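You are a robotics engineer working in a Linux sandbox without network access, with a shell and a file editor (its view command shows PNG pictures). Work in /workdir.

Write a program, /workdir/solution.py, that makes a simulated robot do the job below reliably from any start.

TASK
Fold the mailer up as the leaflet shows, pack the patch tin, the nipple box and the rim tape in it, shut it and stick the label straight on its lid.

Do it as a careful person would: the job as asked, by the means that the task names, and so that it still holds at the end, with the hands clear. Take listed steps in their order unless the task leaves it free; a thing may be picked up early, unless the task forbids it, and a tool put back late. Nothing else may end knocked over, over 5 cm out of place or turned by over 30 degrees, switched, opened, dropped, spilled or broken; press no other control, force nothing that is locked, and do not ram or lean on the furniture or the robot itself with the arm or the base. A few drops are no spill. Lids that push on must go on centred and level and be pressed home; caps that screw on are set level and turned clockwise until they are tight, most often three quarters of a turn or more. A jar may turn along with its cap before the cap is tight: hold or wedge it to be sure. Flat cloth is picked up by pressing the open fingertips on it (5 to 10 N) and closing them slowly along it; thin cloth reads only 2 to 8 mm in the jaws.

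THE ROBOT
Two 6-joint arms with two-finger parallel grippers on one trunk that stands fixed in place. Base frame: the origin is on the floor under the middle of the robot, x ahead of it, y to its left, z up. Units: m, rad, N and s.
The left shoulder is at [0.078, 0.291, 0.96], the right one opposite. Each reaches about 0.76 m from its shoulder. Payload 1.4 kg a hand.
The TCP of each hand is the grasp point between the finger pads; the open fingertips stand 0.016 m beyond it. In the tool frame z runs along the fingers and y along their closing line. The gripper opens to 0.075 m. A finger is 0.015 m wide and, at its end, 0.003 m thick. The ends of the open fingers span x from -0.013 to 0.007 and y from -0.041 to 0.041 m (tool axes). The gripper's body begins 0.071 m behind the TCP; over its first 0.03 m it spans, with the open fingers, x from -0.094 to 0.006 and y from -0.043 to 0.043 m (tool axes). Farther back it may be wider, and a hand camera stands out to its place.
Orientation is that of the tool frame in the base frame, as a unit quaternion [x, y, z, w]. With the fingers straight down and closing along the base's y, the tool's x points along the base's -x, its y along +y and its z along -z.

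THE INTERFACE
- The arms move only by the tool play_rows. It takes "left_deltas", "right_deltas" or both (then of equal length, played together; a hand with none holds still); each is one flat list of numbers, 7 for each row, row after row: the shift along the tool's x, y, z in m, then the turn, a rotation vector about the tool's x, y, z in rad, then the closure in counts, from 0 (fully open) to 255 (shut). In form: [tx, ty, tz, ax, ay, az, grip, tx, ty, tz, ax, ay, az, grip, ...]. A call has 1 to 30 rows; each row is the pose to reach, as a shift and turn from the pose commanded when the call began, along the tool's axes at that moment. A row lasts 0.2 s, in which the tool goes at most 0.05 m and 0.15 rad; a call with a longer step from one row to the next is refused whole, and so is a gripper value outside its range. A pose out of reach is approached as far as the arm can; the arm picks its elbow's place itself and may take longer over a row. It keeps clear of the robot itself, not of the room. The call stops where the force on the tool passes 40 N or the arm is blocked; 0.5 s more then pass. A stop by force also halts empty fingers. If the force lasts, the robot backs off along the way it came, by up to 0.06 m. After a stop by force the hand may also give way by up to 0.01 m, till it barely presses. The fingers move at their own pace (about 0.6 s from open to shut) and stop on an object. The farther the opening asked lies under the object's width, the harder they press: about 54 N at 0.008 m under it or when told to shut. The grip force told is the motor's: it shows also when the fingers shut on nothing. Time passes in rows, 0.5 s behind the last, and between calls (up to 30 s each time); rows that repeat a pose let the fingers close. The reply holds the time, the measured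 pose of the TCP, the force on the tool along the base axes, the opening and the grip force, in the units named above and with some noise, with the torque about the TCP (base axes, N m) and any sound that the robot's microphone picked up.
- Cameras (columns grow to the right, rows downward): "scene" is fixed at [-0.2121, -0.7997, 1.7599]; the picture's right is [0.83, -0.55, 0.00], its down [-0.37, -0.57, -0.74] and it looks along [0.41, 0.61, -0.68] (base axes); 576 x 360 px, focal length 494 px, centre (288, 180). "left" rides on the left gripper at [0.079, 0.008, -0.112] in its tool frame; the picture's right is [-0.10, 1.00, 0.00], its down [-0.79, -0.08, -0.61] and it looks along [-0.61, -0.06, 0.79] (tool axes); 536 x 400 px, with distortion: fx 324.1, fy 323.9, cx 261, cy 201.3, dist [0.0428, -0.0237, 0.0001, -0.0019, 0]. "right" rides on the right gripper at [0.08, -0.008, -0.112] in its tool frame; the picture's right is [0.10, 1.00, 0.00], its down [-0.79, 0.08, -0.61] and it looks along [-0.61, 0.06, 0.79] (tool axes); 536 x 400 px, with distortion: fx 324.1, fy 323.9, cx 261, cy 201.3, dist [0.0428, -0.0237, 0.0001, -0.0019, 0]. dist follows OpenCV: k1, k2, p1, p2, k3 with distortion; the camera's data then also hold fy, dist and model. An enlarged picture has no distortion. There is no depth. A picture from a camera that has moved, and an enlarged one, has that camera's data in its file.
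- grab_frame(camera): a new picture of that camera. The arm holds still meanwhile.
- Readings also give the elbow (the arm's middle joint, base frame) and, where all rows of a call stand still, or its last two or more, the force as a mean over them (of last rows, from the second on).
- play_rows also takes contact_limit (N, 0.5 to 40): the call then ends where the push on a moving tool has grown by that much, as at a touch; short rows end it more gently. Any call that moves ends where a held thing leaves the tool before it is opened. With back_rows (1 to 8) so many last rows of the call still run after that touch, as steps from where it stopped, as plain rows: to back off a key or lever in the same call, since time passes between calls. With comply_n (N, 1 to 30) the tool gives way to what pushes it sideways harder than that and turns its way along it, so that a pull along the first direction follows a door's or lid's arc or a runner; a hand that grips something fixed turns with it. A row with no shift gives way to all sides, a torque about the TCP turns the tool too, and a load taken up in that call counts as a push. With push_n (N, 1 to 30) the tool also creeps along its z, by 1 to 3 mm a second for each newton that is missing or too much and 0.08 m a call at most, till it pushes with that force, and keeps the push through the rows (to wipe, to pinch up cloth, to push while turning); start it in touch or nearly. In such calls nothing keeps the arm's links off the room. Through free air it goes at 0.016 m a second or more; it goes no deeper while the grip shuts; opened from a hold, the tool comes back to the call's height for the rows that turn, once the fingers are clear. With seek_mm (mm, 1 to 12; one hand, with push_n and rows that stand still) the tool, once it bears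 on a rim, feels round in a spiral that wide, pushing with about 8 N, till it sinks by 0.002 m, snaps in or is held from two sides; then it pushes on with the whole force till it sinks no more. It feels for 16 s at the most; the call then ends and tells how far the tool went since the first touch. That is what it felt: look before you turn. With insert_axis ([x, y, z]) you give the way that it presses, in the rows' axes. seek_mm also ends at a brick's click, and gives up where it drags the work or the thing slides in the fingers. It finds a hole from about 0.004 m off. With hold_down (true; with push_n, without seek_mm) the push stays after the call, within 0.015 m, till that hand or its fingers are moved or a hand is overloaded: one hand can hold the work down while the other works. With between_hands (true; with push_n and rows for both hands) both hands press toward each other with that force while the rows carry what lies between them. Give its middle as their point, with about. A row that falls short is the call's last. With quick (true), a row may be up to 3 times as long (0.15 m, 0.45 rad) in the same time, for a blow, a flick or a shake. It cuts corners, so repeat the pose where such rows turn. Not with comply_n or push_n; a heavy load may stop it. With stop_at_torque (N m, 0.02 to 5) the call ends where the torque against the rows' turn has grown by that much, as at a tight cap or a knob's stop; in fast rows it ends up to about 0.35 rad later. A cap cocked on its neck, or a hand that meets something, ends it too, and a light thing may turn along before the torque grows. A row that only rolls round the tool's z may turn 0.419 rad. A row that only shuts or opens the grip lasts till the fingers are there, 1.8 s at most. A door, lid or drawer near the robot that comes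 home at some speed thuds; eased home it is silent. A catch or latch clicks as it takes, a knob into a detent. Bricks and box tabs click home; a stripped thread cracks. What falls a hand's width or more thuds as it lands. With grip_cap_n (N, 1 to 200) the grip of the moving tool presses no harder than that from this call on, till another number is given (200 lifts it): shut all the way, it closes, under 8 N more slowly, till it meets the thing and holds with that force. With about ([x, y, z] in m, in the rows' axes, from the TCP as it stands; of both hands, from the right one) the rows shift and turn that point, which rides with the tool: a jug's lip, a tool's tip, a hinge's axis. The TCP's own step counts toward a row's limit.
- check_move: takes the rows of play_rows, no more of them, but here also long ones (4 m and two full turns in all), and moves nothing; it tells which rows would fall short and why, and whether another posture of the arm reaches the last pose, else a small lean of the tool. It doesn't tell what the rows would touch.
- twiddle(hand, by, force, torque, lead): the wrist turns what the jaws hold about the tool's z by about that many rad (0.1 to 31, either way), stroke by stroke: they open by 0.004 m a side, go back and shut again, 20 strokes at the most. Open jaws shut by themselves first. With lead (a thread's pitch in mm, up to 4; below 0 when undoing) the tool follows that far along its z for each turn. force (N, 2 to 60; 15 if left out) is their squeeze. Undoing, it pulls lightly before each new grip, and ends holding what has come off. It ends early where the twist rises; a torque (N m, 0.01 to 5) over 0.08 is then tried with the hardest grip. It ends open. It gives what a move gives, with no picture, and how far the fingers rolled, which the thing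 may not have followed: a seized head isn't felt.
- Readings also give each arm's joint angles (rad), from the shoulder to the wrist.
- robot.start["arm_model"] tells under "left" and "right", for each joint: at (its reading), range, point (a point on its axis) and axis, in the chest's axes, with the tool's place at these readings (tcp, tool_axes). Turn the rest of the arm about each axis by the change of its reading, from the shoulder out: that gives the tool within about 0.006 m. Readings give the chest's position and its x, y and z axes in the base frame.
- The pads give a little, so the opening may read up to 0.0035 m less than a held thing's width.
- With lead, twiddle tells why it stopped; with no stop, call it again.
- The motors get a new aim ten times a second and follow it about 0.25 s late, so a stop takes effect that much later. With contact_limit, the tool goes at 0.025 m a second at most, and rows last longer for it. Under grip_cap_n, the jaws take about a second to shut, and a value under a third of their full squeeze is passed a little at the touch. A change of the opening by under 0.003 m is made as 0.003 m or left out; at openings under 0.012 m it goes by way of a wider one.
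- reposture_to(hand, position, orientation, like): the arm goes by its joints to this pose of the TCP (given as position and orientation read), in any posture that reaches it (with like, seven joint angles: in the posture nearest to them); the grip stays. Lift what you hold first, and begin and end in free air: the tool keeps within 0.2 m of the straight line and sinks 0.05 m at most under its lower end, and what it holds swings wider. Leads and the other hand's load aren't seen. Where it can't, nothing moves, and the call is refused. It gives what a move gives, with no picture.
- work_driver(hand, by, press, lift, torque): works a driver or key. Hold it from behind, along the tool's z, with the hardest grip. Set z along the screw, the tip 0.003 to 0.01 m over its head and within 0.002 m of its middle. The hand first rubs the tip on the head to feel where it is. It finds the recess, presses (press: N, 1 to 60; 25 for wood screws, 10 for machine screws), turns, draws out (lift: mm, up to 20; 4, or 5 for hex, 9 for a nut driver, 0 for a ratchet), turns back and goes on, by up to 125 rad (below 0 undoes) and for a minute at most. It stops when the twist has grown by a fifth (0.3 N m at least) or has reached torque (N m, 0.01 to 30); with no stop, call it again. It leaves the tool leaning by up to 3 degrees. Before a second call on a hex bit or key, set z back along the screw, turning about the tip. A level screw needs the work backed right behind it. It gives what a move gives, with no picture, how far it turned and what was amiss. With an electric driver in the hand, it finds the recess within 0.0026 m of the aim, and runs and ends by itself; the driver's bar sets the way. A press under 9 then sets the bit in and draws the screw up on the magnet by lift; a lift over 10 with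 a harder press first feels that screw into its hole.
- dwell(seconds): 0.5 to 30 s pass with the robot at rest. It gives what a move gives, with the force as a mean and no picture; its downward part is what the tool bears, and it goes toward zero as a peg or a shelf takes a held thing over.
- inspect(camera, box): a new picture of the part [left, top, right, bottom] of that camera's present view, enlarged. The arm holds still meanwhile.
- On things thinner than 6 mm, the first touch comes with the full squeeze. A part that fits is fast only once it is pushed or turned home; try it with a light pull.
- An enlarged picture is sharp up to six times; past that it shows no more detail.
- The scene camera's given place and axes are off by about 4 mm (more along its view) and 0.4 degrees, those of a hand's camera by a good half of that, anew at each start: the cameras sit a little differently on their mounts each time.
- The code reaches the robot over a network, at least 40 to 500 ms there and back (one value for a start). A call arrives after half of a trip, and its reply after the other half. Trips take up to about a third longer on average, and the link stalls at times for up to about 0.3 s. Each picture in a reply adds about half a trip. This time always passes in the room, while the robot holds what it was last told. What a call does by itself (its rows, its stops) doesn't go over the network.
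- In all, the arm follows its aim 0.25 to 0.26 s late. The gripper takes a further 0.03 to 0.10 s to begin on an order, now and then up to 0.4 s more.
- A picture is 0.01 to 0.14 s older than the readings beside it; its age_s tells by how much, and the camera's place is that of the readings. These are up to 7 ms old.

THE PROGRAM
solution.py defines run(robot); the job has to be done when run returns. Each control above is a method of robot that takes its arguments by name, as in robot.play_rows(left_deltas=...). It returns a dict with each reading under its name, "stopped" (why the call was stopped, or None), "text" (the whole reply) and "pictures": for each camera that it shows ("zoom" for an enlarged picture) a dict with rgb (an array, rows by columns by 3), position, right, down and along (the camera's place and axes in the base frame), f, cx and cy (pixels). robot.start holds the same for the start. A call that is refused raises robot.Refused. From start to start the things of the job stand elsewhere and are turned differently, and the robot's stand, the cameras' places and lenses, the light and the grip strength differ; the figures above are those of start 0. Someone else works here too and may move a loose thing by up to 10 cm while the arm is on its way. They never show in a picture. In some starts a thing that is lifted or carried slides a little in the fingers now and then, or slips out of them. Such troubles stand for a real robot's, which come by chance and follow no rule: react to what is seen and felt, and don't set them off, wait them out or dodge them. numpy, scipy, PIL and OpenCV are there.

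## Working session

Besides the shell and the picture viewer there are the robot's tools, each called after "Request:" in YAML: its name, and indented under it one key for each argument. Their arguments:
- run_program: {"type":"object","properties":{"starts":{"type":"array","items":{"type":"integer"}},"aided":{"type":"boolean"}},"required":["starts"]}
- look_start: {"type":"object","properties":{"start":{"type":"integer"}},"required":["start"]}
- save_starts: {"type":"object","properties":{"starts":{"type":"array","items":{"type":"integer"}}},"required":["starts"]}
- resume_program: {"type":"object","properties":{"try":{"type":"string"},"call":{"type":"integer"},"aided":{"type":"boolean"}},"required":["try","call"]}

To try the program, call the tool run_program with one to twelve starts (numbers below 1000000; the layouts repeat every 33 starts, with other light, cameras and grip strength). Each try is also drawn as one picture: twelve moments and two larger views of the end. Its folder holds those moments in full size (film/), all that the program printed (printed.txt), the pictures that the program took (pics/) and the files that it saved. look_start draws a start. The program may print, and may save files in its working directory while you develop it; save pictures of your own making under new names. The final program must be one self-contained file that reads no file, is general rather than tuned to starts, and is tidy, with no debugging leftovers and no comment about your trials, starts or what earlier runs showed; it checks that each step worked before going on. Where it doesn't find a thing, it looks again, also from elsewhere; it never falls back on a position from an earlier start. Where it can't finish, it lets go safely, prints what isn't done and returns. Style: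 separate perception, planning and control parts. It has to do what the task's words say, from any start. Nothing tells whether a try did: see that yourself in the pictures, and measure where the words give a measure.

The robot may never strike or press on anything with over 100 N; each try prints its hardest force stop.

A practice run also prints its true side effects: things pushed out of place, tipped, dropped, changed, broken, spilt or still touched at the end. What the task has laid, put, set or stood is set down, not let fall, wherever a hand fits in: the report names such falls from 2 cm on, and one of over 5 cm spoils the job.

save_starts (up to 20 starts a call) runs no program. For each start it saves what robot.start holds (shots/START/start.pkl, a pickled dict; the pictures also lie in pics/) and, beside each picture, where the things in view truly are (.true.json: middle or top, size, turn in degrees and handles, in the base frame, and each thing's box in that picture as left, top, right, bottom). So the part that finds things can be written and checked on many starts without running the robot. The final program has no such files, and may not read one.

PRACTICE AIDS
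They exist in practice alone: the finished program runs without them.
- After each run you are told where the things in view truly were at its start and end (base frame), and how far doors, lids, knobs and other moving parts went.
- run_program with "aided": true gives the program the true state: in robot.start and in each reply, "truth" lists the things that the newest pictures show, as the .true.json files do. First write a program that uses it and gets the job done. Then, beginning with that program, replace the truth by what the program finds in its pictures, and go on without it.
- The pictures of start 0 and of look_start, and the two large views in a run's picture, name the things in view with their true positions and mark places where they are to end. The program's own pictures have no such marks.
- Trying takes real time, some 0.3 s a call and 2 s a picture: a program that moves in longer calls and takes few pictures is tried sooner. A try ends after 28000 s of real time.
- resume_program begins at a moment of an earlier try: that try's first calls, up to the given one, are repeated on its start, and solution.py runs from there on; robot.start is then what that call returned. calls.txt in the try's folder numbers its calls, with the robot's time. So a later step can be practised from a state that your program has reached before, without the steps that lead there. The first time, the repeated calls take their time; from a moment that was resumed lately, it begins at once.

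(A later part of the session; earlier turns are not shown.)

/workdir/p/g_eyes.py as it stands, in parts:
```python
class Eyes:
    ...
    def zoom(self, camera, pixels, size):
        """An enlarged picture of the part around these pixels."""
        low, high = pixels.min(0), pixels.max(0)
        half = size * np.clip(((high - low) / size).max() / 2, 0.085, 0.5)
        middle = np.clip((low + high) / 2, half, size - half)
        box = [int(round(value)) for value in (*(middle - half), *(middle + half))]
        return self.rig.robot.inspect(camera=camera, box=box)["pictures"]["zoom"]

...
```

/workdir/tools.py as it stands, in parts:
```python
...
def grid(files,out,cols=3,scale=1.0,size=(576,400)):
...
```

```bash
cd /workdir && cat p/f_see.py p/g_eyes.py p/h_plan.py p/j_job.py
```

```text
# ---------------------------------------------------------------- perception: pictures and the mailer's edges

class View:
    """A picture and its camera."""

    def __init__(self, picture):
        self.rgb = np.asarray(picture["rgb"])
        u, _, vt = np.linalg.svd(np.stack([picture["right"], picture["down"], picture["along"]], 1))
        self.T = pose(picture["position"], u @ vt)
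        self.f = np.array([picture["f"], picture.get("fy", picture["f"])])
        self.centre = np.array([picture["cx"], picture["cy"]]) - 0.5
        self.dist = np.array(picture.get("dist", np.zeros(5)), float)
        self.size = np.array(self.rgb.shape[1::-1])
        self.tan = cv2.GaussianBlur(self.rgb[..., 0].astype(np.float32) - self.rgb[..., 2], (0, 0), 0.7)
        self.hidden = np.zeros(self.rgb.shape[:2], np.uint8)
        self.doubt = np.r_[[0.001] * 3, [0.003] * 3]

    def project(self, P, T=None):
        T = self.T if T is None else T
        Q = (P - T[:3, 3]) @ T[:3, :3]
        x, y = np.moveaxis(Q[..., :2] / np.maximum(Q[..., 2:], 1e-3), -1, 0)
        k1, k2, p1, p2, k3 = self.dist
        r2 = np.minimum(x * x + y * y, 1.6)
        grow = 1 + r2 * (k1 + r2 * (k2 + r2 * k3))
        return vec(x * grow + 2 * p1 * x * y + p2 * (r2 + 2 * x * x), y * grow + p1 * (r2 + 2 * y * y) + 2 * p2 * x * y) * self.f + self.centre

    def rays(self, pixels):
        K = np.array([[self.f[0], 0, self.centre[0]], [0, self.f[1], self.centre[1]], [0, 0, 1]])
        flat = cv2.undistortPoints(np.reshape(pixels, (-1, 1, 2)).astype(float), K, self.dist)[:, 0]
        return (vec(*flat.T, 1) @ self.T[:3, :3].T).reshape(np.shape(pixels)[:-1] + (3,))

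    def at_height(self, pixels, z):
        rays = self.rays(pixels)
        return self.T[:3, 3] + rays * (z - self.T[2, 3]) / rays[..., 2:]

    def hide(self, parts, spare=0.004):
        """Marks where convex things stand in the way."""
        for part in parts:
            depth = (part - self.T[:3, 3]) @ self.T[:3, 2]
            if (depth > 0.02).sum() > 2:
                hull = cv2.convexHull(np.clip(self.project(part[depth > 0.02]), -4000, 4000).astype(np.int32))
                cv2.fillConvexPoly(self.hidden, hull, 1)
                cv2.polylines(self.hidden, [hull], True, 1, int(np.clip(2 * spare * self.f[0] / depth.max(), 1, 60)))

    def shows(self, pixels):
        return ((pixels > 2) & (pixels < self.size - 3)).all(-1) & (sample(self.hidden, pixels, cv2.INTER_NEAREST) == 0)


def sample(image, pixels, how=cv2.INTER_LINEAR):
    count = int(np.prod(pixels.shape[:-1]))
    rows = np.zeros((count // 1024 + 1, 1024, 2), np.float32)
    rows.reshape(-1, 2)[:count] = np.clip(pixels.reshape(-1, 2), -1e4, 1e4)
    values = cv2.remap(image, rows, None, how, borderMode=cv2.BORDER_REPLICATE)
    return values.reshape((-1,) + image.shape[2:])[:count].reshape(pixels.shape[:-1] + image.shape[2:])


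def trace_rims():
    """Samples of all panels' rims: panel, point and outward way in its frame, and the crease there (-1: a cut)."""
    names, rims = list(PANELS), []
    for index, (name, panel) in enumerate(PANELS.items()):
        points, ways = rim_points(panel.shape, 0.005)
        outward = ways[:, ::-1] * [1, -1]
        if name == "base":
            for flip in grid(SIDES, SIDES).T:
                slot = rim_points(SLOT * flip, 0.005)
                points, outward = np.vstack([points, slot[0]]), np.vstack([outward, slot[1][:, ::-1] * [1, -1] * flip.prod()])
        points, outward, crease = panel.lift(points), panel.lift(outward), np.full(len(points), -1)
        for other, neighbour in PANELS.items():
            if other == panel.parent or neighbour.parent == name:
                beyond = apply(inv(neighbour.flat) @ panel.flat, points + 0.5 * MM * outward)[:, [0, 2]]
                crease[inside(neighbour.shape, beyond)] = CREASES.index(name if other == panel.parent else other)
        rims.append((np.full(len(points), names.index(name)), points, outward, crease))
    return [np.concatenate(column) for column in zip(*rims)]


def lineage(name):
    return [name] + lineage(PANELS[name].parent) if name != "base" else []


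RIM_PANEL, RIM_POINT, RIM_OUTWARD, RIM_CREASE = trace_rims()
TURNS_WITH = np.array([[crease in lineage(name) for crease in CREASES] for name in PANELS])


class Edges:
    """The mailer's edges as a camera at T should see them."""

    def __init__(self, mailer, view, T, panels=None):
        frames = np.array(list(mailer.frames().values()))
        eye = place(inv(frames), T[:3, 3])
        folded = np.r_[[abs(mailer[name]) > 25 for name in CREASES], True]
        keep = folded[RIM_CREASE]
        if panels is not None:
            keep &= np.isin(RIM_PANEL, panels)
        index = np.flatnonzero(keep)
        panel = RIM_PANEL[index]
        local = RIM_POINT[index] + EY * np.sign(eye[panel, 1:2]) * CARD / 2
        P, outward = place(frames[panel], local), place(frames[panel], local + MM * RIM_OUTWARD[index])
        along = place(frames[panel], local + MM * np.cross(EY, RIM_OUTWARD[index]))
        pixels = view.project(P, T)
        way = unit(view.project(along, T) - pixels)
        normal = way[:, ::-1] * [1, -1]
        spread = dot(normal, view.project(outward, T) - pixels)
        scale = view.f[0] * MM / norm(P - T[:3, 3])
        seen = view.shows(pixels) & ((P - T[:3, 3]) @ T[:3, 2] > 0.03) & (np.abs(spread) > 0.06 * scale)
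        for i, other in enumerate(PANELS.values()):
            rel = apply(inv(frames[i]), outward)
            ray = unit(eye[i] - rel)
            for face in SIDES:
                reach = (face * CARD / 2 - rel[:, 1]) / np.where(np.abs(ray[:, 1]) < 1e-6, 1e-6, ray[:, 1])
                test = np.flatnonzero(seen & (panel != i) & (reach > 0.3 * MM) & (reach < norm(eye[i] - rel)))
                seen[test] = ~inside(other.shape, (rel + reach[:, None] * ray)[test][:, [0, 2]])
        self.frames, self.panel, self.cut = frames, panel[seen], RIM_CREASE[index][seen] < 0
        self.P, self.pixels, self.normal, self.scale = P[seen], pixels[seen], (normal * np.sign(spread)[:, None])[seen], scale[seen]

    def strengths(self, view, offsets):
        """How much the picture looks like the card's end at these pixel offsets across each edge."""
        def tan(step):
            return sample(view.tan, self.pixels[:, None] + (offsets + step)[..., None] * self.normal[:, None])

        within, beyond = tan(-1.0), tan(1.0)
        drop = (within - beyond) / (np.maximum(np.maximum(within, beyond), 0) + 25)
        strength = np.maximum(drop, -drop * np.where(self.cut, 0.3, 0.8)[:, None]) * np.clip((within - 8) / 12, 0, 1)
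        return strength * view.shows(self.pixels[:, None] + offsets[..., None] * self.normal[:, None])

    def match(self, view, reach):
        """The likeliest true place of each edge within reach (px), and a weight for it."""
        offsets = np.linspace(-1, 1, 2 * int(np.clip(2 * reach.max(initial=1), 6, 40)) + 1) * (reach[:, None] + 1)
        strength = self.strengths(view, offsets)
        best = np.clip(np.argmax(strength * np.exp(-0.4 * (offsets / reach[:, None]) ** 2), 1), 1, offsets.shape[1] - 2)
        row = np.arange(len(best))
        a, b, c = (strength[row, best + k] for k in (-1, 0, 1))
        fine = np.clip(0.5 * (a - c) / (a - 2 * b + c - 1e-6), -1, 1) * (offsets[:, 1] - offsets[:, 0])
        return offsets[row, best] + fine, np.clip((b - 0.05) / 0.15, 0, 1) * np.where(self.cut, 1, 0.3)

    def score(self, view, slack):
        """How well the picture bears these edges out; each that is missing counts against them."""
        offsets = np.linspace(-1, 1, 7) * np.maximum(1, slack / MM * self.scale)[:, None]
        strength = self.strengths(view, offsets) * (1 - 0.3 * np.linspace(-1, 1, 7) ** 2)
        return float(((np.minimum(strength.max(1, initial=0), 0.3) - 0.08) * np.where(self.cut, 1, 0.5)).sum())


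def moved(mailer, x):
    """The mailer shifted by x[:2], turned by x[2] and folded further by the rest (all angles in rad)."""
    T = shift(*x[:2]) @ mailer.T @ turn(EZ, np.degrees(x[2]))
    return Mailer(T, {name: mailer[name] + np.degrees(change) for name, change in zip(CREASES, x[3:])})


class Fit:
    """Fits the mailer's pose and angles, and small errors of the cameras, to the edges in the views."""

    def __init__(self, guess, views, doubt, reaches=(6, 4, 3, 2, 1.5, 1.2, 1.2), cameras=None):
        count = 3 + len(CREASES)
        prior = 1 / np.concatenate([doubt] + [view.doubt for view in views]) ** 2
        x = np.zeros(len(prior))
        if cameras is not None:
            x[count:] = cameras
        for reach in reaches:
            mailer = moved(guess, x[:count])
            J, miss, weight, soft, panel = (np.concatenate(part) for part in zip(*[
                self.rows(mailer, view, x, count + 6 * i, reach) for i, view in enumerate(views)]))
            step = np.zeros(len(x))
            for _ in range(3):
                trust = weight / (1 + ((miss - J @ step) / soft) ** 2) ** 2
                self.information = (J.T * trust) @ J
                step = np.linalg.solve(self.information + np.diag(prior), J.T @ (trust * miss) - prior * x)
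            x += step
        self.mailer, self.cameras = moved(guess, x[:count]), x[count:].reshape(-1, 6)
        self.doubt = np.sqrt(np.diag(np.linalg.inv(self.information + np.diag(prior))))[:count]
        good = (weight > 0) & (np.abs(miss - J @ step) < 1.5 * soft)
        self.expected, self.found = (np.bincount(panel[which], minlength=len(PANELS)) for which in (slice(None), good))

    @staticmethod
    def rows(mailer, view, x, column, reach):
        T = view.T @ twist(x[column:column + 6])
        edges = Edges(mailer, view, T)
        P = edges.P
        miss, weight = edges.match(view, np.maximum(reach * edges.scale, 1.5))
        pull = np.stack([dot(view.project(P + 1e-5 * way, T) - edges.pixels, edges.normal) for way in np.eye(3)], 1) / 1e-5
        J = np.zeros((len(P), len(x)))
        J[:, :2], J[:, 2] = pull[:, :2], np.cross(P - mailer.T[:3, 3], pull)[:, 2]
        levers = np.cross(edges.frames[1:, :3, 2], P[:, None] - edges.frames[1:, :3, 3])
        J[:, 3:3 + len(CREASES)] = dot(levers, pull[:, None]) * TURNS_WITH[edges.panel]
        J[:, column:column + 6] = -np.c_[pull @ T[:3, :3], np.cross(P - T[:3, 3], pull) @ T[:3, :3]]
        noise = np.hypot(0.5, 0.6 * edges.scale)
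        return J, miss, weight / noise ** 2, np.maximum(0.6, 0.55 * reach * edges.scale), edges.panel


def doubts(shift_by=1e-6, turn_by=1e-4, fold_by=1e-4, folds=None):
    """Standard doubt of the mailer's place (m), heading and angles (degrees), in the order that Fit takes."""
    return np.r_[shift_by, shift_by, np.radians([turn_by] + [(folds or {}).get(name, fold_by) for name in CREASES])]


def sight_blank(view, blank, rough):
    """A camera's pose in the flat blank's frame and the root of that measurement's weight, or None."""
    view.doubt = np.r_[[0.02] * 3, [0.06] * 3]
    leads = grid((-0.05, 0, 0.05), (-0.05, 0, 0.05)).T if rough else [(0, 0)]
    fits = [Fit(blank, [view], doubts(), (20, 14, 9, 6, 4, 2.5, 1.5, 1.2), np.r_[0, 0, 0, lead, 0]) for lead in leads]
    fit = max(fits, key=lambda fit: fit.found.sum())
    if fit.found.sum() < max(60, 0.5 * fit.expected.sum()):
        return None
    spread = 2 * np.linalg.inv(fit.information[-6:, -6:] + np.eye(6)) + np.diag([0.0003 ** 2] * 3 + [0.0012 ** 2] * 3)
    return inv(blank.T) @ view.T @ twist(fit.cameras[0]), np.linalg.cholesky(np.linalg.inv(spread)).T


# The corners of the open fingers that stand out most in a hand's own picture (tool frame).
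TIP_CORNERS = np.array([[5.7, 38.75, 15.5], [5.7, -38.75, 15.5]]) * MM


def sight_fingertips(view, mount):
    """Pixels of the open fingertips; nan where one does not stand out from its background."""
    tips = []
    for guess in view.project(TIP_CORNERS, mount):
        pixels = guess + np.stack(np.meshgrid(np.arange(-22, 22, 0.25), np.arange(-22, 30, 0.25)), -1)
        light = cv2.GaussianBlur(sample(view.rgb.max(2).astype(np.float32), pixels), (0, 0), 2)
        dark, bright = np.percentile(light[-20:], 10), np.percentile(light[:100], 30)
        _, labels = cv2.connectedComponents((light < (dark + bright) / 2).astype(np.uint8))
        finger = pixels[labels == np.bincount(labels[-1], labels[-1] > 0).argmax()]
        top = finger[finger[:, 1] < finger[:, 1].min() + 3]
        sharp = bright > 2 * dark + 15 and np.ptp(top[:, 0]) < 9 and top[:, 1].min() > guess[1] - 20
        tips.append([top[:, 0].mean(), top[:, 1].min()] if sharp else [np.nan, np.nan])
    return np.array(tips)


def find_blank(view, table):
    """Rough poses of the flat blank in a wide view, the likeliest first, each with its score."""
    cell, low = 0.006, np.array([-0.15, -0.75])
    points = vec(*np.meshgrid(low[0] + cell * np.arange(220), low[1] + cell * np.arange(250), indexing="ij"), table + CARD)
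    pixels = view.project(points)
    r, g, b = np.moveaxis(sample(view.rgb, pixels).astype(np.float32) + 8, -1, 0)
    known = view.shows(pixels) & (np.maximum(r, g) > 70)
    warmth = (r - b) / r
    split = np.mean(np.percentile(warmth[known], (30, 93)))
    card = (np.clip((warmth - split) / 0.06, -1, 1) * known).astype(np.float32)
    cells = vec(*np.meshgrid(*[cell * np.arange(-57, 58)] * 2, indexing="ij"), 0)
    blank = np.any([inside(panel.shape, apply(inv(panel.flat), cells)[..., [0, 2]]) for panel in PANELS.values()], 0).astype(np.uint8)
    ring = cv2.dilate(blank, np.ones((7, 7))) - blank
    pattern = (blank / blank.sum() - ring / ring.sum()).astype(np.float32)
    found = []
    for angle in np.arange(0, 360, 3.0):
        fit = cv2.matchTemplate(card, cv2.warpAffine(pattern, cv2.getRotationMatrix2D((57, 57), angle, 1), (115, 115)), cv2.TM_CCORR)
        _, score, _, (j, i) = cv2.minMaxLoc(fit)
        found.append((score, shift(*(low + cell * np.array([i + 57, j + 57])), table + CARD / 2) @ turn(EZ, angle)))
    return sorted(found, key=lambda pair: -pair[0])


def adjust(arms, sightings, fingertips, blank):
    """Fits the arms' errors and the blank's place to the sightings of the blank and of the fingertips."""
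    n = len(ERROR_MEAN)

    def placed(x):
        return shift(*x[:2]) @ blank @ turn(EZ, np.degrees(x[2]))

    def misses(x):
        out = [x[-3:] / 0.05]
        for i, arm in enumerate(arms):
            errors = x[i * n:(i + 1) * n]
            out.append((errors - arm.usual_errors()) / ERROR_SPREAD)
            if sightings[arm]:
                views, seen, weights = zip(*sightings[arm])
                cameras = arm.camera(np.array([view.q for view in views]), errors)
                out.append((np.array(weights) @ untwist(inv(placed(x[-3:]) @ np.array(seen)) @ cameras)[..., None]).ravel())
                tips = views[0].project(TIP_CORNERS, arm.mount @ twist(errors[6:12]))
                out.append(np.nan_to_num(tips - fingertips[arm]).ravel() / 0.6)
        return np.concatenate(out)

    x, left_over = settle(misses, np.r_[arms[0].errors, arms[1].errors, 0, 0, 0], 3.0)
    for i, arm in enumerate(arms):
        arm.errors = x[i * n:(i + 1) * n]
    return placed(x[-3:]), np.sqrt(np.mean(left_over ** 2))


class Eyes:
    """Takes pictures and gives each its camera's true pose and a mask of the arms."""

    def __init__(self, rig):
        self.rig = rig
        self.wide = View(rig.robot.start["pictures"]["scene"])
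        self.scene_error = np.eye(4)
        self.scene_doubt = np.r_[0.004, 0.004, 0.008, [0.007] * 3]
        for arm in rig.arms:
            view = View(rig.robot.start["pictures"].get(arm.side) or self.grab(arm.side))
            arm.mount = inv(arm.linkage.forward(arm.q)[0]) @ view.T

    def grab(self, camera):
        return self.rig.robot.grab_frame(camera=camera)["pictures"][camera]

    def zoom(self, camera, pixels, size):
        """An enlarged picture of the part around these pixels."""
        low, high = pixels.min(0), pixels.max(0)
        half = size * np.clip(((high - low) / size).max() / 2, 0.085, 0.5)
        middle = np.clip((low + high) / 2, half, size - half)
        box = [int(round(value)) for value in (*(middle - half), *(middle + half))]
        return self.rig.robot.inspect(camera=camera, box=box)["pictures"]["zoom"]

    def scene(self, points=None, spare=0.02):
        """The scene camera's picture, enlarged round the points if there are any."""
        if points is None:
            view = View(self.grab("scene"))
        else:
            around = (points[:, None] + spare * np.vstack([np.eye(3), -np.eye(3)])).reshape(-1, 3)
            view = View(self.zoom("scene", self.wide.project(around, self.scene_error @ self.wide.T), self.wide.size))
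        view.T, view.doubt = self.scene_error @ view.T, self.scene_doubt
        for arm in self.rig.arms:
            view.hide(arm_parts(arm, arm.q, arm.width), 0.008)
        return view

    def hand(self, arm):
        view, other = View(self.grab(arm.side)), self.rig.other(arm)
        view.q = arm.linkage.inverse(view.T @ inv(arm.mount))
        view.T = arm.camera(view.q)
        view.hide([apply(arm.true(view.q), part) for part in hand_parts(arm.width)[:5]])
        view.hide(arm_parts(other, other.q, other.width), 0.008)
        return view


# ---------------------------------------------------------------- planning

def leaning(lean, toward, roll):
    """Tool orientations whose wrist leans from the vertical toward a heading, with the camera's side toward another."""
    up = vec(sind(lean) * cosd(toward), sind(lean) * sind(toward), cosd(lean))
    tilt = rot(unit(np.cross(EZ, up)) * np.radians(lean)[..., None])
    return tilt @ axes(-EZ, vec(cosd(roll), sind(roll), 0))


def rest_pose(arm, eye, points):
    """A pose high up on the arm's own side in which it hides the least of these points from the eye."""
    x, y, z = grid((0.17, 0.24, 0.32), (0.2, 0.3, 0.4, 0.5), (1.02, 1.12))
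    base = unit(vec(arm.linkage.foot[0] - x, arm.linkage.foot[1] - y * arm.sign, 0))
    T = pose(vec(x, y * arm.sign, z), axes(-EZ, base))
    q = arm.solve(T)
    joints = np.concatenate([arm.linkage.forward(q)[1], T[:, None, :3, 3]], 1)
    spine = np.linspace(joints[:, :-1], joints[:, 1:], 6, axis=2).reshape(len(T), -1, 1, 3) - eye
    hides = (norm(np.cross(spine, unit(points - eye))) < 0.06).any(1).mean(1)
    return T[np.argmin(hides + (arm.linkage.room(q) < 0.1) + 0.2 * norm(vec(x - 0.24, y - 0.36, z - 1.02)))]


def viewpoints(arm, target, distances):
    """Hand poses from which its camera looks down at the target."""
    lean, toward, roll, distance = grid((10, 25, 40, 55), np.arange(0, 360, 30), np.arange(0, 360, 30), distances)
    R = leaning(lean, toward, roll)
    sight = R @ unit([-0.5, 0, 0.87])
    return pose(target - sight * distance[:, None] - R @ arm.mount[:3, 3], R)[sight[:, 2] < -0.72]


def survey_poses(space, arm, blank, other, count):
    """Poses as unlike as may be from which a hand sees the flat blank, in the order of a short tour."""
    T = viewpoints(arm, place(blank, [0, 0.03, 0]), (0.27, 0.33))
    hand = apply(T, np.vstack(hand_parts(OPEN)))
    T = T[(hand[..., 2].min(1) > space.table + 0.11) & (hand[..., 0].max(1) < 0.64)]
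    T = T[space.margin(arm, T, OPEN, space.fixed(), other=other) > 0.025]
    q = arm.solve(T)
    apart = norm((q[:, None] - q[None]) * [1, 1, 1, 1.2, 1.5, 0.6])
    chosen = [int(norm(q - arm.aim_q).argmin())]
    while len(chosen) < count:
        chosen.append(int(apart[chosen].min(0).argmax()))
    tours = [[chosen[0], *order] for order in itertools.permutations(chosen[1:])]
    return T[min(tours, key=lambda tour: np.abs(np.diff(q[tour + chosen[:1]], axis=0)).max(1).sum())]


def clasp(x, z, slant, flip):
    """The tool in a panel's frame, with the tips at (x, z) on both faces; it comes in over the free end,
    slanted toward the panel's z by so many degrees."""
    back = vec(cosd(slant), 0, sind(slant))
    R = axes(-back, flip[..., None] * np.cross(back, EY))
    return pose(vec(x, 0, z) - R @ TIP, R)


# ---------------------------------------------------------------- the job

TABLE = 0.73


class Bench:
    """What is known of the bench, and the moves and looks that all steps share."""

    def __init__(self, robot):
        self.rig = Rig(robot)
        self.eyes = Eyes(self.rig)
        self.space = Space(TABLE)
        self.mailer = None

    def others(self, arm):
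        other = self.rig.other(arm)
        return arm_points(other, other.aim_q, other.opening)

    def obstacles(self):
        return np.vstack([self.space.fixed()] + ([self.mailer.points()] if self.mailer else []))

    def go(self, arm, T, opening=None):
        """Takes a hand through free air to a pose."""
        widest = max(arm.opening, opening or 0)
        way = self.space.route(arm, arm.solve(T), widest, self.obstacles(), self.others(arm))
        stopped = self.rig.swing(arm, way, opening)
        if stopped:
            raise Trouble(f"the {arm.side} hand was stopped on its way: {stopped}")

    def rest(self, arm):
        T = rest_pose(arm, self.eyes.wide.T[:3, 3], self.mailer.points()[::8] if self.mailer else self.middle())
        if gap(arm.aim, T)[0] > 0.03:
            self.go(arm, T)

    def middle(self):
        """Points all over the part of the table that both hands reach."""
        return grid(np.linspace(0.22, 0.72, 9), np.linspace(-0.3, 0.35, 11), [self.space.table]).T

    def survey(self):
        """Finds the blank and, from how the cameras see it, the errors of both arms and of the scene camera."""
        rig, eyes = self.rig, self.eyes
        for arm in sorted(rig.arms, key=lambda arm: -arm.sign * arm.aim[1, 3]):
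            self.rest(arm)
        blank = Mailer(find_blank(eyes.scene(self.middle(), 0.04), self.space.table)[0][1])
        wide = eyes.scene(blank.points(), 0.04)
        blank = Fit(blank, [wide], doubts(0.03, 4), (25, 16, 10, 6, 4, 3, 2, 2)).mailer
        sightings, tips, fingertips = {arm: [] for arm in rig.arms}, {arm: [] for arm in rig.arms}, {}
        for arm in rig.arms:
            for T in survey_poses(self.space, arm, blank.T, self.others(arm), 7):
                self.go(arm, T, OPEN)
                view = eyes.hand(arm)
                seen = sight_blank(view, blank, len(sightings[arm]) < 3)
                tips[arm].append(sight_fingertips(view, arm.mount))
                fingertips[arm] = np.ma.median(np.ma.masked_invalid(tips[arm]), 0).filled(np.nan)
                if seen:
                    sightings[arm].append((view, *seen))
                    blank.T, self.misfit = adjust(rig.arms, sightings, fingertips, blank.T)
            self.rest(arm)
        self.debug = sightings, tips
        fit = Fit(blank, [wide], doubts(), (20, 14, 9, 6, 4, 3, 2, 2))
        eyes.scene_error = wide.T @ twist(fit.cameras[0]) @ inv(wide.T) @ eyes.scene_error
        eyes.scene_doubt = np.r_[[0.0003] * 3, [0.0003] * 3]
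        self.mailer = blank
```

```bash
cd /workdir && cat dev.py truth.py off.py x/cal.py sv.py t_b.py; ls runs | tail -20; ls v
```

```text
import pickle, time
np.set_printoptions(precision=1, suppress=True, linewidth=200)
exec(open('/workdir/truth.py').read())
class Spy:
    def __init__(self, robot):
        self._r = robot; self.start = robot.start; self.Refused = robot.Refused; self.n = 0; self.truth = {}; self.last = []; self.t = 0
        self._note(robot.start)
    def _note(self, r):
        if r.get("pictures") and r.get("truth") is not None:
            self.last = r["truth"]
            for t in self.last: self.truth[t["name"]] = t
        self.t = r.get("time", self.t)
    def __getattr__(self, name):
        def call(**kw):
            r = getattr(self._r, name)(**kw); self.n += 1; self._note(r)
            if r.get("stopped") and name != "check_move": print(f"  [{self.n}] stopped:", r["stopped"])
            if name in ("play_rows", "reposture_to", "dwell"):
                for l in r["text"].split("\n"):
                    if not l.startswith(("left_", "right_", "time:", "chest ", "left joints allow", "right joints allow", "stopped", "stops so far")): print(f"  [{self.n}] TEXT", l[:300])
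            return r
        return call
def freeze(o, seen=None):
    seen = {} if seen is None else seen
    if id(o) in seen: return ("@", id(o))
    if isinstance(o, Spy) or type(o).__name__ == "Dummy": return ("robot",)
    if type(o).__name__ in globals() and hasattr(o, "__dict__") and not isinstance(o, type):
        seen[id(o)] = o
        return ("obj", id(o), type(o).__name__, freeze(o.__dict__, seen))
    if isinstance(o, dict): return ("dict", [(freeze(k, seen), freeze(v, seen)) for k, v in o.items()])
    if isinstance(o, (list, tuple)): return (type(o).__name__, [freeze(v, seen) for v in o])
    return ("val", o)
def thaw(f, robot, seen=None):
    seen = {} if seen is None else seen
    k = f[0]
    if k == "@": return seen[f[1]]
    if k == "robot": return robot
    if k == "val": return f[1]
    if k == "obj":
        cls = globals()["Job" if f[2] in ("Bench", "Folder") and "Job" in globals() else f[2]]
        o = seen[f[1]] = cls.__new__(cls); o.__dict__.update(thaw(f[3], robot, seen)); return o
    if k == "dict": return {thaw(a, robot, seen): thaw(b, robot, seen) for a, b in f[1]}
    return (list if k == "list" else tuple)(thaw(v, robot, seen) for v in f[1])
def save(b, name):
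    pickle.dump((b.rig.robot.n, freeze(b)), open(name + ".pkl", "wb")); print("SAVED", name, "after call", b.rig.robot.n, "t=%.0f" % b.rig.robot.t)
def restore(robot, path):
    n, f = pickle.load(open(path if path[0] == "/" else "/workdir/runs/" + path, "rb")); robot.n = n
    return thaw(f, robot)
NSHOT = [0]
def shot(b, label, at=None, w=0.2, arm=None):
    """Picture for me; returns the true mailer."""
    NSHOT[0] += 1
    at = place(b.mailer.T, np.array([0, 0, 0.04]) if at is None else np.array(at) * MM)
    v = b.eyes.hand(arm) if arm else b.eyes.scene(at[None], w * 0.62)
    cv2.imwrite(f"s{NSHOT[0]:02d}_{label}.png", v.rgb[:, :, ::-1])
    t = true_mailer(b.rig.robot.last, getattr(b, "true", None) or b.mailer); b.true = t
    listed = {crease_of(x["name"]) for x in b.rig.robot.last if "now" in x}
    pickle.dump(freeze((v, t, b.mailer, listed)), open(f"s{NSHOT[0]:02d}_{label}.view", "wb"))
    print(f"[{b.rig.robot.n}] {label}: true", show(t))
    return t
def state(b, arm, label="", point=TIP):
    Mi = inv(b.mailer.T); tip = lambda T: place(Mi @ T, point) * 1e3
    print(f"  [{b.rig.robot.n}] {label} {arm.side[0]} tip", tip(arm.at), "aim-at", tip(arm.aim) - tip(arm.at), "F", Mi[:3, :3] @ arm.force, "w %.1f sq %.0f" % (arm.width * 1e3, arm.squeeze))
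FLAT={'mailer':{'centre':(0,0)},'front wall':{'centre':(0,-92.9),'pivot':(0,-56.5)},'back wall':{'centre':(0,92.9),'pivot':(0,56.5)},'lid':{'centre':(0,183.8),'pivot':(0,129.2)}}
for sd_,sg in (('left',-1),('right',1)):
    for n_,d_ in {'front ear':{'centre':(110.1,-91.7),'pivot':(84.8,-93.8)},'back ear':{'centre':(110.1,91.7),'pivot':(84.8,93.8)},'outer wall':{'centre':(125.05,0),'pivot':(88.3,0)},'wall top':{'centre':(164.7,0),'pivot':(161.3,0)},'inner wall':{'centre':(204.15,0),'pivot':(168,0)}}.items():
        FLAT[sd_+' '+n_]={k:(sg*v[0],v[1]) for k,v in d_.items()}
def crease_of(name):
    n=name.replace('mailer ',''); side={'left':-1,'right':1}.get(n.split()[0])
    if side: n=n.split(' ',1)[1]
    n={'front wall':'front','back wall':'back','outer wall':'outer','wall top':'top','inner wall':'inner','lid wing':'wing','tuck flap':'flap','lid flap':'flap'}.get(n,n)
    return (n,side) if side else n
def true_mailer(truth, last=None):
    """Mailer from a truth list (angles not listed are kept from `last`)."""
    ang=dict(last.angles) if last else dict.fromkeys(CREASES,0.0)
    for t in truth:
        if 'now' in t and t['name'].startswith('mailer'): ang[crease_of(t['name'])]=t['now']
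    fr=Mailer(np.eye(4),ang).frames(); A,B=[],[]
    for t in truth:
        n=t['name'].replace('mailer ','')
        for k,v in FLAT.get(n,{}).items():
            c='base' if n=='mailer' else crease_of(t['name'])
            if k in t and (k=='pivot' or all(abs(ang[x])<3 for x in lineage(c))):
                A.append(place(fr[c]@inv(PANELS[c].flat),vec(*v,0)*MM)[:2]); B.append(t[k][:2])
    if len(A)<3:
        t=[t for t in truth if t['name']=='mailer']
        return Mailer(shift(*t[0]['centre'][:2],0.7315)@turn(EZ,t[0]['yaw']) if t else last.T,ang)
    A,B=np.array(A),np.array(B); a,b=A-A.mean(0),B-B.mean(0)
    th=np.degrees(np.arctan2((a[:,0]*b[:,1]-a[:,1]*b[:,0]).sum(),(a*b).sum())); R=turn(EZ,th)
    return Mailer(shift(*(B.mean(0)-R[:2,:2]@A.mean(0)),0.7315)@R,ang)
def tag(name): return name if isinstance(name,str) else ''.join(w[0] for w in name[0].split())+'_LR'[(name[1]>0)+1]
def show(m, least=0.6):
    return f"at {m.T[0,3]*1e3:.1f},{m.T[1,3]*1e3:.1f},{heading(m.T)+90:.1f} "+" ".join(f"{tag(k)}={v:.0f}" for k,v in m.angles.items() if abs(v)>least)
def draw(view, m, T=None, scale=1):
    im=cv2.resize(view.rgb[:,:,::-1],None,fx=scale,fy=scale,interpolation=cv2.INTER_CUBIC); e=Edges(m,view,view.T if T is None else T)
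    h=cv2.resize(view.hidden,None,fx=scale,fy=scale,interpolation=cv2.INTER_NEAREST)>0; im[h]=(im[h]*0.7+[70,0,0]).astype(np.uint8)
    miss,w=e.match(view,np.maximum(1.5*e.scale,1.5))
    for p,ww,c in zip(e.pixels,w,e.cut): cv2.circle(im,tuple(((p+.5)*scale*4-2).astype(int)),4,(0,0,255) if ww==0 else (0,255,0) if c else (255,255,0),-1,cv2.LINE_AA,2)
    return im
import glob, pickle, sys, time, json
for f in sorted(glob.glob("/workdir/p/[a-y]_*.py")): exec(open(f).read())
np.set_printoptions(precision=3, suppress=True, linewidth=200)
class Dummy:
    def __init__(s, n=3): s.start = pickle.load(open(f'/workdir/shots/{n}/start.pkl', 'rb')); s.n = 0
exec(open('/workdir/dev.py').read()); np.set_printoptions(precision=3)
import tools
def pic(p): return View(tools.load(p))
def truth_of(n):
    out={}
    for c in ('scene','left','right'):
        d=json.load(open(f'/workdir/shots/{n}/pics/000_{c}.true.json'))
        for t in (d if isinstance(d,list) else d['things']): out[t['name']]=t
    return list(out.values())

def run(robot):
    robot = Spy(robot); b = Bench(robot); b.survey()
    sightings, tips = b.debug; b.debug = None
    pickle.dump(freeze((b, sightings, tips)), open("survey.dat", "wb"))
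    print("est ", show(b.mailer), "misfit %.2f" % b.misfit, [len(s) for s in sightings.values()]); shot(b, "flat", w=0.42)
    for a in b.rig.arms: print(a.errors * 1e3, np.nanstd(tips[a], 0).ravel(), np.isnan(tips[a]).sum() // 2)
    save(b, "cal")
import sys,glob,os
from tools import *
run=sorted(glob.glob('runs/*'),key=lambda p:int(os.path.basename(p).split('_')[0]))[-1] if len(sys.argv)<2 or sys.argv[1]=='-' else sys.argv[1]
pats=sys.argv[2].split(',') if len(sys.argv)>2 else ['s*.png']
fs=[f for p in pats for f in sorted(glob.glob(run+'/'+p))]
fs=[f for f in fs if '/000_' not in f]
cols=int(sys.argv[3]) if len(sys.argv)>3 else 3
w=int(sys.argv[4]) if len(sys.argv)>4 else 480
grid(fs,'v/a.png',cols=cols,size=(w,int(w*0.66))); print(run,len(fs))
exec(open('/workdir/off.py').read())
b=restore(Dummy(),'026_start3/cal2.pkl'); L,R=b.rig.arms
def table(x,y,yaw,wall,arm,side):
    m=Mailer(shift(x,y,0.7315)@turn(EZ,yaw-90.)); ear=(wall+' ear',side); up=np.sign(PANELS[ear].high+PANELS[ear].low+1e-9)
    up=np.sign((inv(PANELS[ear].flat)@PANELS[wall].flat)[2,0])
    sl,fl=grid(np.arange(-10,71,10),SIDES); G=clasp(0.024,up*0.012,up*sl,fl)
    out={}
    for th in list(range(0,131,10))+[140,147]:
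        phs=range(0,71,10) if th<95 else [min(0,-2*(th-133))]
        for ph in phs:
            s=m.bent({wall:float(th),ear:float(ph)}); T=s.frame(ear)@G
            out[th,ph]=b.space.margin(arm,T,0.003,s.points(without=[ear,wall]),touched=s.points([ear,wall]))
    ths=sorted({k[0] for k in out})
    for i in range(len(sl)):
        row=[]
        for th in ths:
            ok=[ph for (t,ph),v in out.items() if t==th and v[i]>0.004]
            row.append('  . ' if not ok else ' ok ' if th>95 else f' {min(ok)//10}-{max(ok)//10}')
        if sum(r!='  . ' for r in row)>4: print(f'  b{sl[i]:3.0f} f{fl[i]:2.0f}',''.join(row))
for x,y,yaw in ((0.41,0,0),(0.36,0,0),(0.38,0,-20),(0.38,0,20),(0.38,0.1,0)):
    print(x,y,yaw,'back, right arm, right ear  ',''.join(f'{t:4d}' for t in list(range(0,131,10))+[140,147])[-20:]); table(x,y,yaw,'back',R,1)
010_start3
011_start3
012_start3
013_start3
014_start3
015_start3
016_start3
017_start3
018_start3
019_start3
020_start3
021_start3
022_start3
023_start3
024_start3
025_start3
026_start15
026_start2
026_start28
026_start3
a.png
b.png
rect.png
top.png
```

View /workdir/start0/pics/000_scene.png

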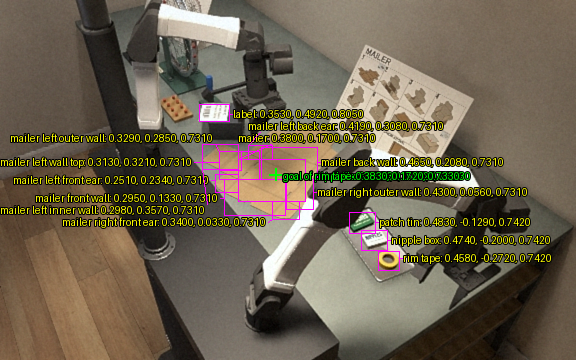

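View /workdir/v/top.png

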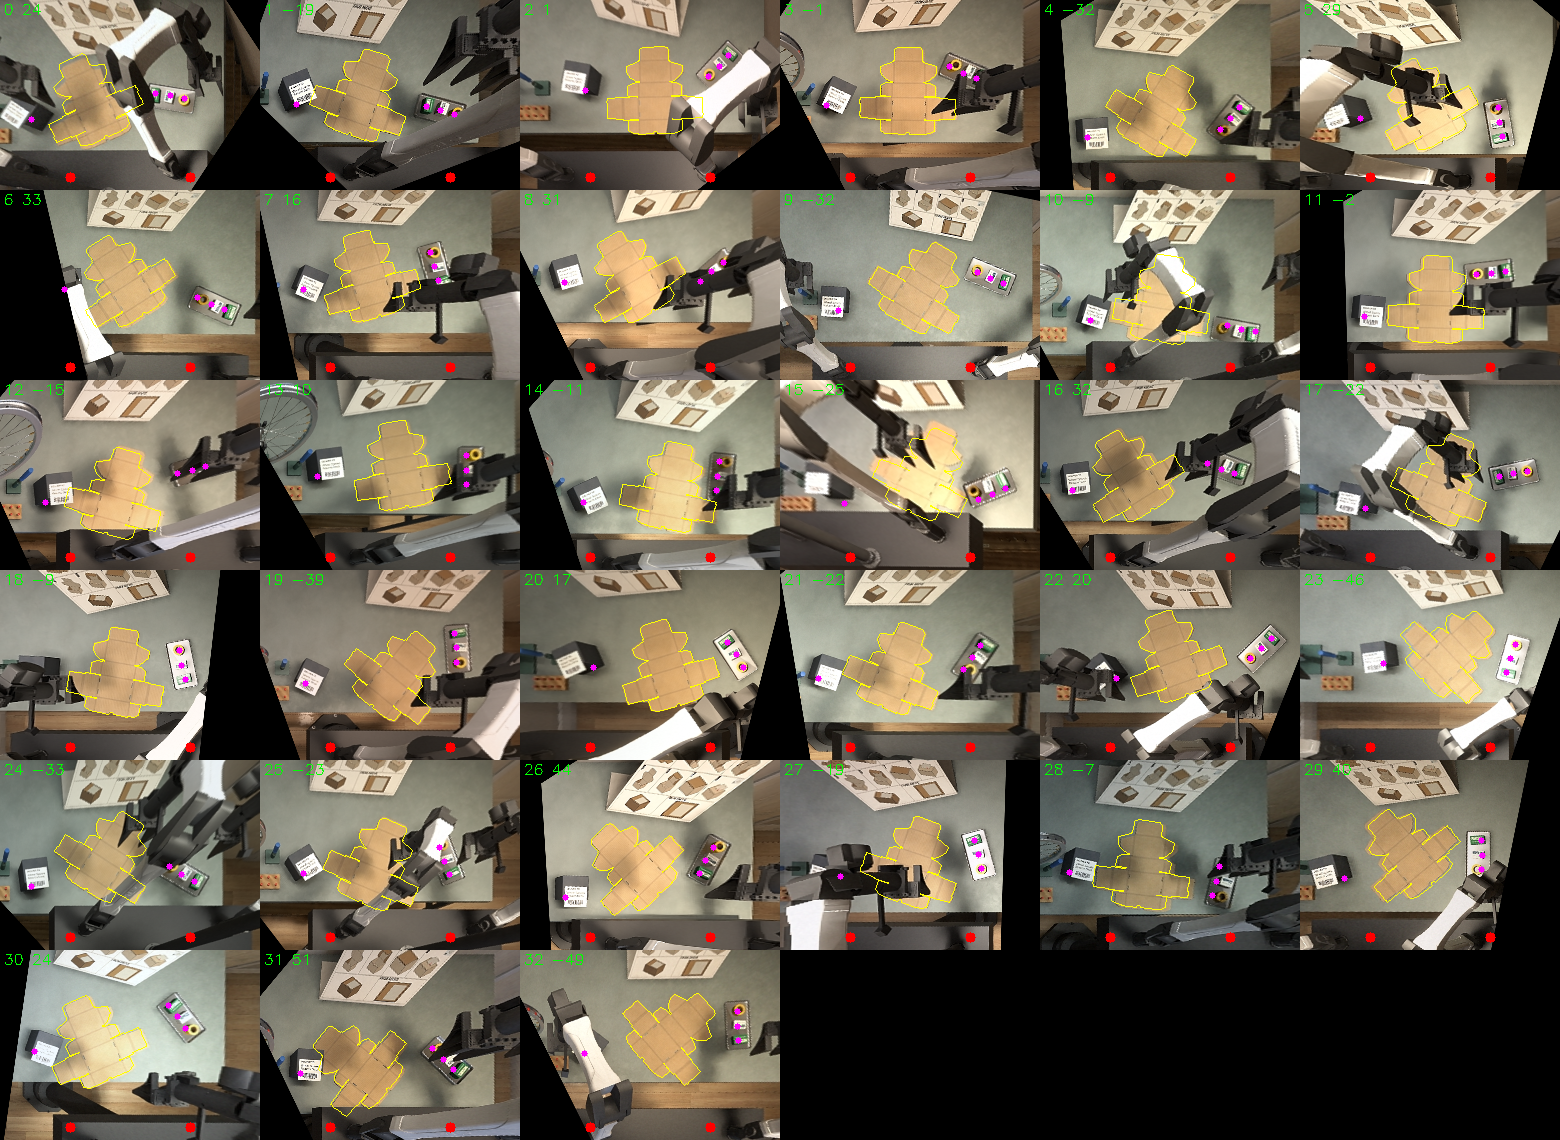

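```bash
cd /workdir && ls src pics runs/001* runs/002* | head -80; grep -l -i leaflet -r runs/*/printed.txt | head; cat runs/026_start3/printed.txt | head -60
```

```text
pics:

src:
arm.py
dev.py
e1.py
e2.py
e3.py
e4.py
e5.py
e6.py
e7.py
e8.py
e9.py
e_cal.py
e_cal2.py
kin.py
v0.py
v1.py
est  at 404.6,15.4,-0.6  misfit 1.29 [7, 7]
[35] flat: true at 407.9,12.0,-0.7 
[-21.3   3.3   8.5   9.  -57.9  32.3   3.5  -0.4   4.7   4.9   1.2  -3.3   1.9  -1.    1.4   4.2 -19. ] [0.1 0.1 3.9 4.2] 2
[  3.9  -0.7  -0.9  49.4 -16.1 -32.3  -1.8  -0.3   4.9   0.3  -0.9  -0.9  10.1   1.   -3.7  -7.6 -17.8] [0.  0.1 0.1 0.1] 1
SAVED cal after call 35 t=68ls: cannot access 'runs/001*': No such file or directory
ls: cannot access 'runs/002*': No such file or directory
```

```bash
cd /workdir && ls runs; ls runs/003*/pics runs/002*/pics runs/004*/pics 2>/dev/null | head -40; cat src/e5.py src/e6.py src/e7.py | head -150
```

```text
003_start1
004_start1
005_start3
005_start7
006_start1
006_start11
006_start9
007_start3
008_start3
009_start3
010_start3
011_start3
012_start3
013_start3
014_start3
015_start3
016_start3
017_start3
018_start3
019_start3
020_start3
021_start3
022_start3
023_start3
024_start3
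025_start3
026_start15
026_start2
026_start28
026_start3
runs/003_start1/pics:
000_left.json
000_left.png
000_right.json
000_right.png
000_scene.json
000_scene.png
001_zoom.json
001_zoom.png
002_zoom.json
002_zoom.png
003_zoom.json
003_zoom.png
004_zoom.json
004_zoom.png
005_zoom.json
005_zoom.png
006_zoom.json
006_zoom.png
007_zoom.json
007_zoom.png
008_zoom.json
008_zoom.png
009_zoom.json
009_zoom.png
010_zoom.json
010_zoom.png

runs/004_start1/pics:
000_left.json
000_left.png
000_right.json
000_right.png
000_scene.json
000_scene.png
001_zoom.json
001_zoom.png
002_zoom.json
002_zoom.png
003_zoom.json

def run(robot):
    robot = Spy(robot); rig = restore(robot, "/workdir/runs/015_start3/pinched.pkl"); M = rig.M
    L, R = rig.left, rig.right
    outer, inner = (-0.002, 0.0375, 0.016), (-0.002, -0.0375, 0.016)
    def P(v, z, lean=2.3, side=10):
        return tipat(M, (30, v, z), fingers=(-np.tan(np.radians(side)), np.tan(np.radians(lean)), -1), back=(1, 0, 0), point=outer)
    look = lambda tag: shot(rig, tag, apply(M, [0.0, -0.07, 0.03]), 0.16)
    T0 = P(-127.5, -9)
    down = pose(M[:3, :3] @ [0, 0, -0.007])
    A = lambda th: down @ turn_about(M, (0, -54, 0), (-1, 0, 0), th) @ inv(down) @ T0
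    for top, w in ((25, 70), (30, 69), (30, 66), (30, 55), (30, 35)):
        rig.set_grip(R, counts(w)); print("pinch", rig.reply["right_grasp_force"], R.width)
        rig.move(R, *[A(t) for t in np.linspace(0, top, 5)[1:]], spin=0.7)
        state(rig, R, f"th {top}", outer); print(rig.reply["right_grasp_force"]); handshot(rig, R, f"th{top}")
        rig.set_grip(R, 0); handshot(rig, R, f"open")
        rig.move(R, *[A(t) for t in np.linspace(top, 0, 5)[1:]], spin=0.7); state(rig, R, f"back", outer); handshot(rig, R, f"back")
    save(rig, "lifted")

def run(robot):
    robot = Spy(robot); rig = restore(robot, "/workdir/runs/015_start3/pinched.pkl"); robot.n = 50
    L, R = rig.left, rig.right; R.grip = 0; rig.take(robot.start); 
    M = rig.M; T0 = R.aim; down = pose(M[:3, :3] @ [0, 0, -0.007])
    R.aim_q = R.solve(down @ turn_about(M, (0, -54, 0), (-1, 0, 0), 30) @ inv(down) @ T0, R.q)[0]
    M = rig.M = pose([0.007, -0.001, 0]) @ M @ pose(rotation=rot([0, 0, -0.017]))
    def G(th, lean=None, beta=15, u=45, d=24, w=3, out=0):
        lean = th if lean is None else lean
        E = np.array([u, -56.5 - 72.8 * cd(th) - 1.5 * sd(th), -1.5 + 72.8 * sd(th) - 1.5 * cd(th)])
        er = np.array([0, -cd(lean), sd(lean)]); eh = np.array([-1, 0, 0.]); en = np.array([0, sd(lean), cd(lean)])
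        z = -er * cd(beta) + eh * sd(beta); x = -er * sd(beta) - eh * cd(beta)
        return M @ pose((E + (16 - d + out) * er + w / 2 * en) / 1000, tool_axes(z, x))
    look = lambda tag: shot(rig, tag, apply(M, [0.0, -0.05, 0.03]), 0.16)
    rig.move(R, pose([0, 0, 0.03]) @ R.aim, G(18, 50, w=24, out=45))
    rig.set_grip(R, counts(28))
    rig.move(R, G(18, 50, w=24, d=22), speed=0.04); state(rig, R, "fork", (0, 0.014, 0.016)); look("fork")
    rig.set_grip(R, 255, grip_cap_n=30); print(R.width, rig.reply["right_grasp_force"]); state(rig, R, "shut"); look("shut")
    rig.move(R, *[G(t, 50, d=22, w=3 + 22 * td(50 - t)) for t in np.linspace(24, 50, 5)], speed=0.04)
    print(R.width, rig.reply["right_grasp_force"]); state(rig, R, "50"); look("gripped")
    save(rig, "gripped")
    last = 50
    def to(th):
        nonlocal last
        rig.move(R, *[G(t, d=22, beta=15 + max(0, t - 90) * 0.0) for t in np.linspace(last, th, 2 + int(abs(th - last) / 6))[1:]], speed=0.06); last = th
    for top in (70, 90, 110, 122):
        to(top); state(rig, R, f"th {top}"); print(R.width); look(f"th{top}")
        to(top - 28); rig.set_grip(R, counts(40)); look("free")
        if top in (90, 122): rig.take(robot.dwell(seconds=20)); look("later")
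        if top < 122: rig.set_grip(R, 255)
    save(rig, "lifted")

def run(robot):
    robot = Spy(robot); rig = restore(robot, "/workdir/runs/020_start3/lifted.pkl")
    rig.M0 = pickle.load(open("/workdir/runs/007_start3/cal.pkl", "rb"))["M"]; M = retrue(rig)
    L, R = rig.left, rig.right
    look = lambda tag: shot(rig, tag, apply(rig.M, [0.0, -0.05, 0.03]), 0.16)
    rig.move(R, pose([0, 0, 0.06]) @ R.aim); look("free"); M = retrue(rig)
    H = lambda v, z: tipat(M, (-50, v, z), fingers=(0.55, 0, -0.8), back=(-1, 0, 0))
    jmove(rig, L, H(70, 60), 0); rig.move(L, H(70, -6), speed=0.04); state(rig, L, "hold")
    def A(th, r=56, n=5.5):
        lean = np.interp(th, [50, 100, 180], [35, 10, 10])
        return tipat(M, (30, -56.5 - r * cd(th) - n * sd(th), -1.5 + r * sd(th) - (n if th < 90 else 2) * cd(th)), fingers=(-td(25) * cd(lean), sd(lean), -cd(lean)), back=(1, 0, 0))
    rig.move(R, pose([-0.05, 0, 0.0]) @ R.aim, A(40, 90), A(40), grip=255); look("ready")
    last = 40
    def to(th):
        nonlocal last
        rig.move(R, *[A(t) for t in np.linspace(last, th, 2 + int(abs(th - last) / 6))[1:]], speed=0.05, contact_limit=25); last = th
    for top in (90, 120, 140, 160, 175):
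        to(top); state(rig, R, f"th {top}"); look(f"th{top}")
        if top >= 140: to(top * 0.5 - 12); look("free")
    rig.take(robot.dwell(seconds=20)); look("later")
    save(rig, "lifted")
```

```bash
cd /workdir && python3 - <<'E'
from tools import *
import glob
fs=sorted(glob.glob('runs/004_start1/pics/*zoom.png'))+sorted(glob.glob('runs/003_start1/pics/*zoom.png'))
print(len(fs))
grid(fs[:24],'v/a.png',cols=6,size=(260,170))
E
```

```text
22
```

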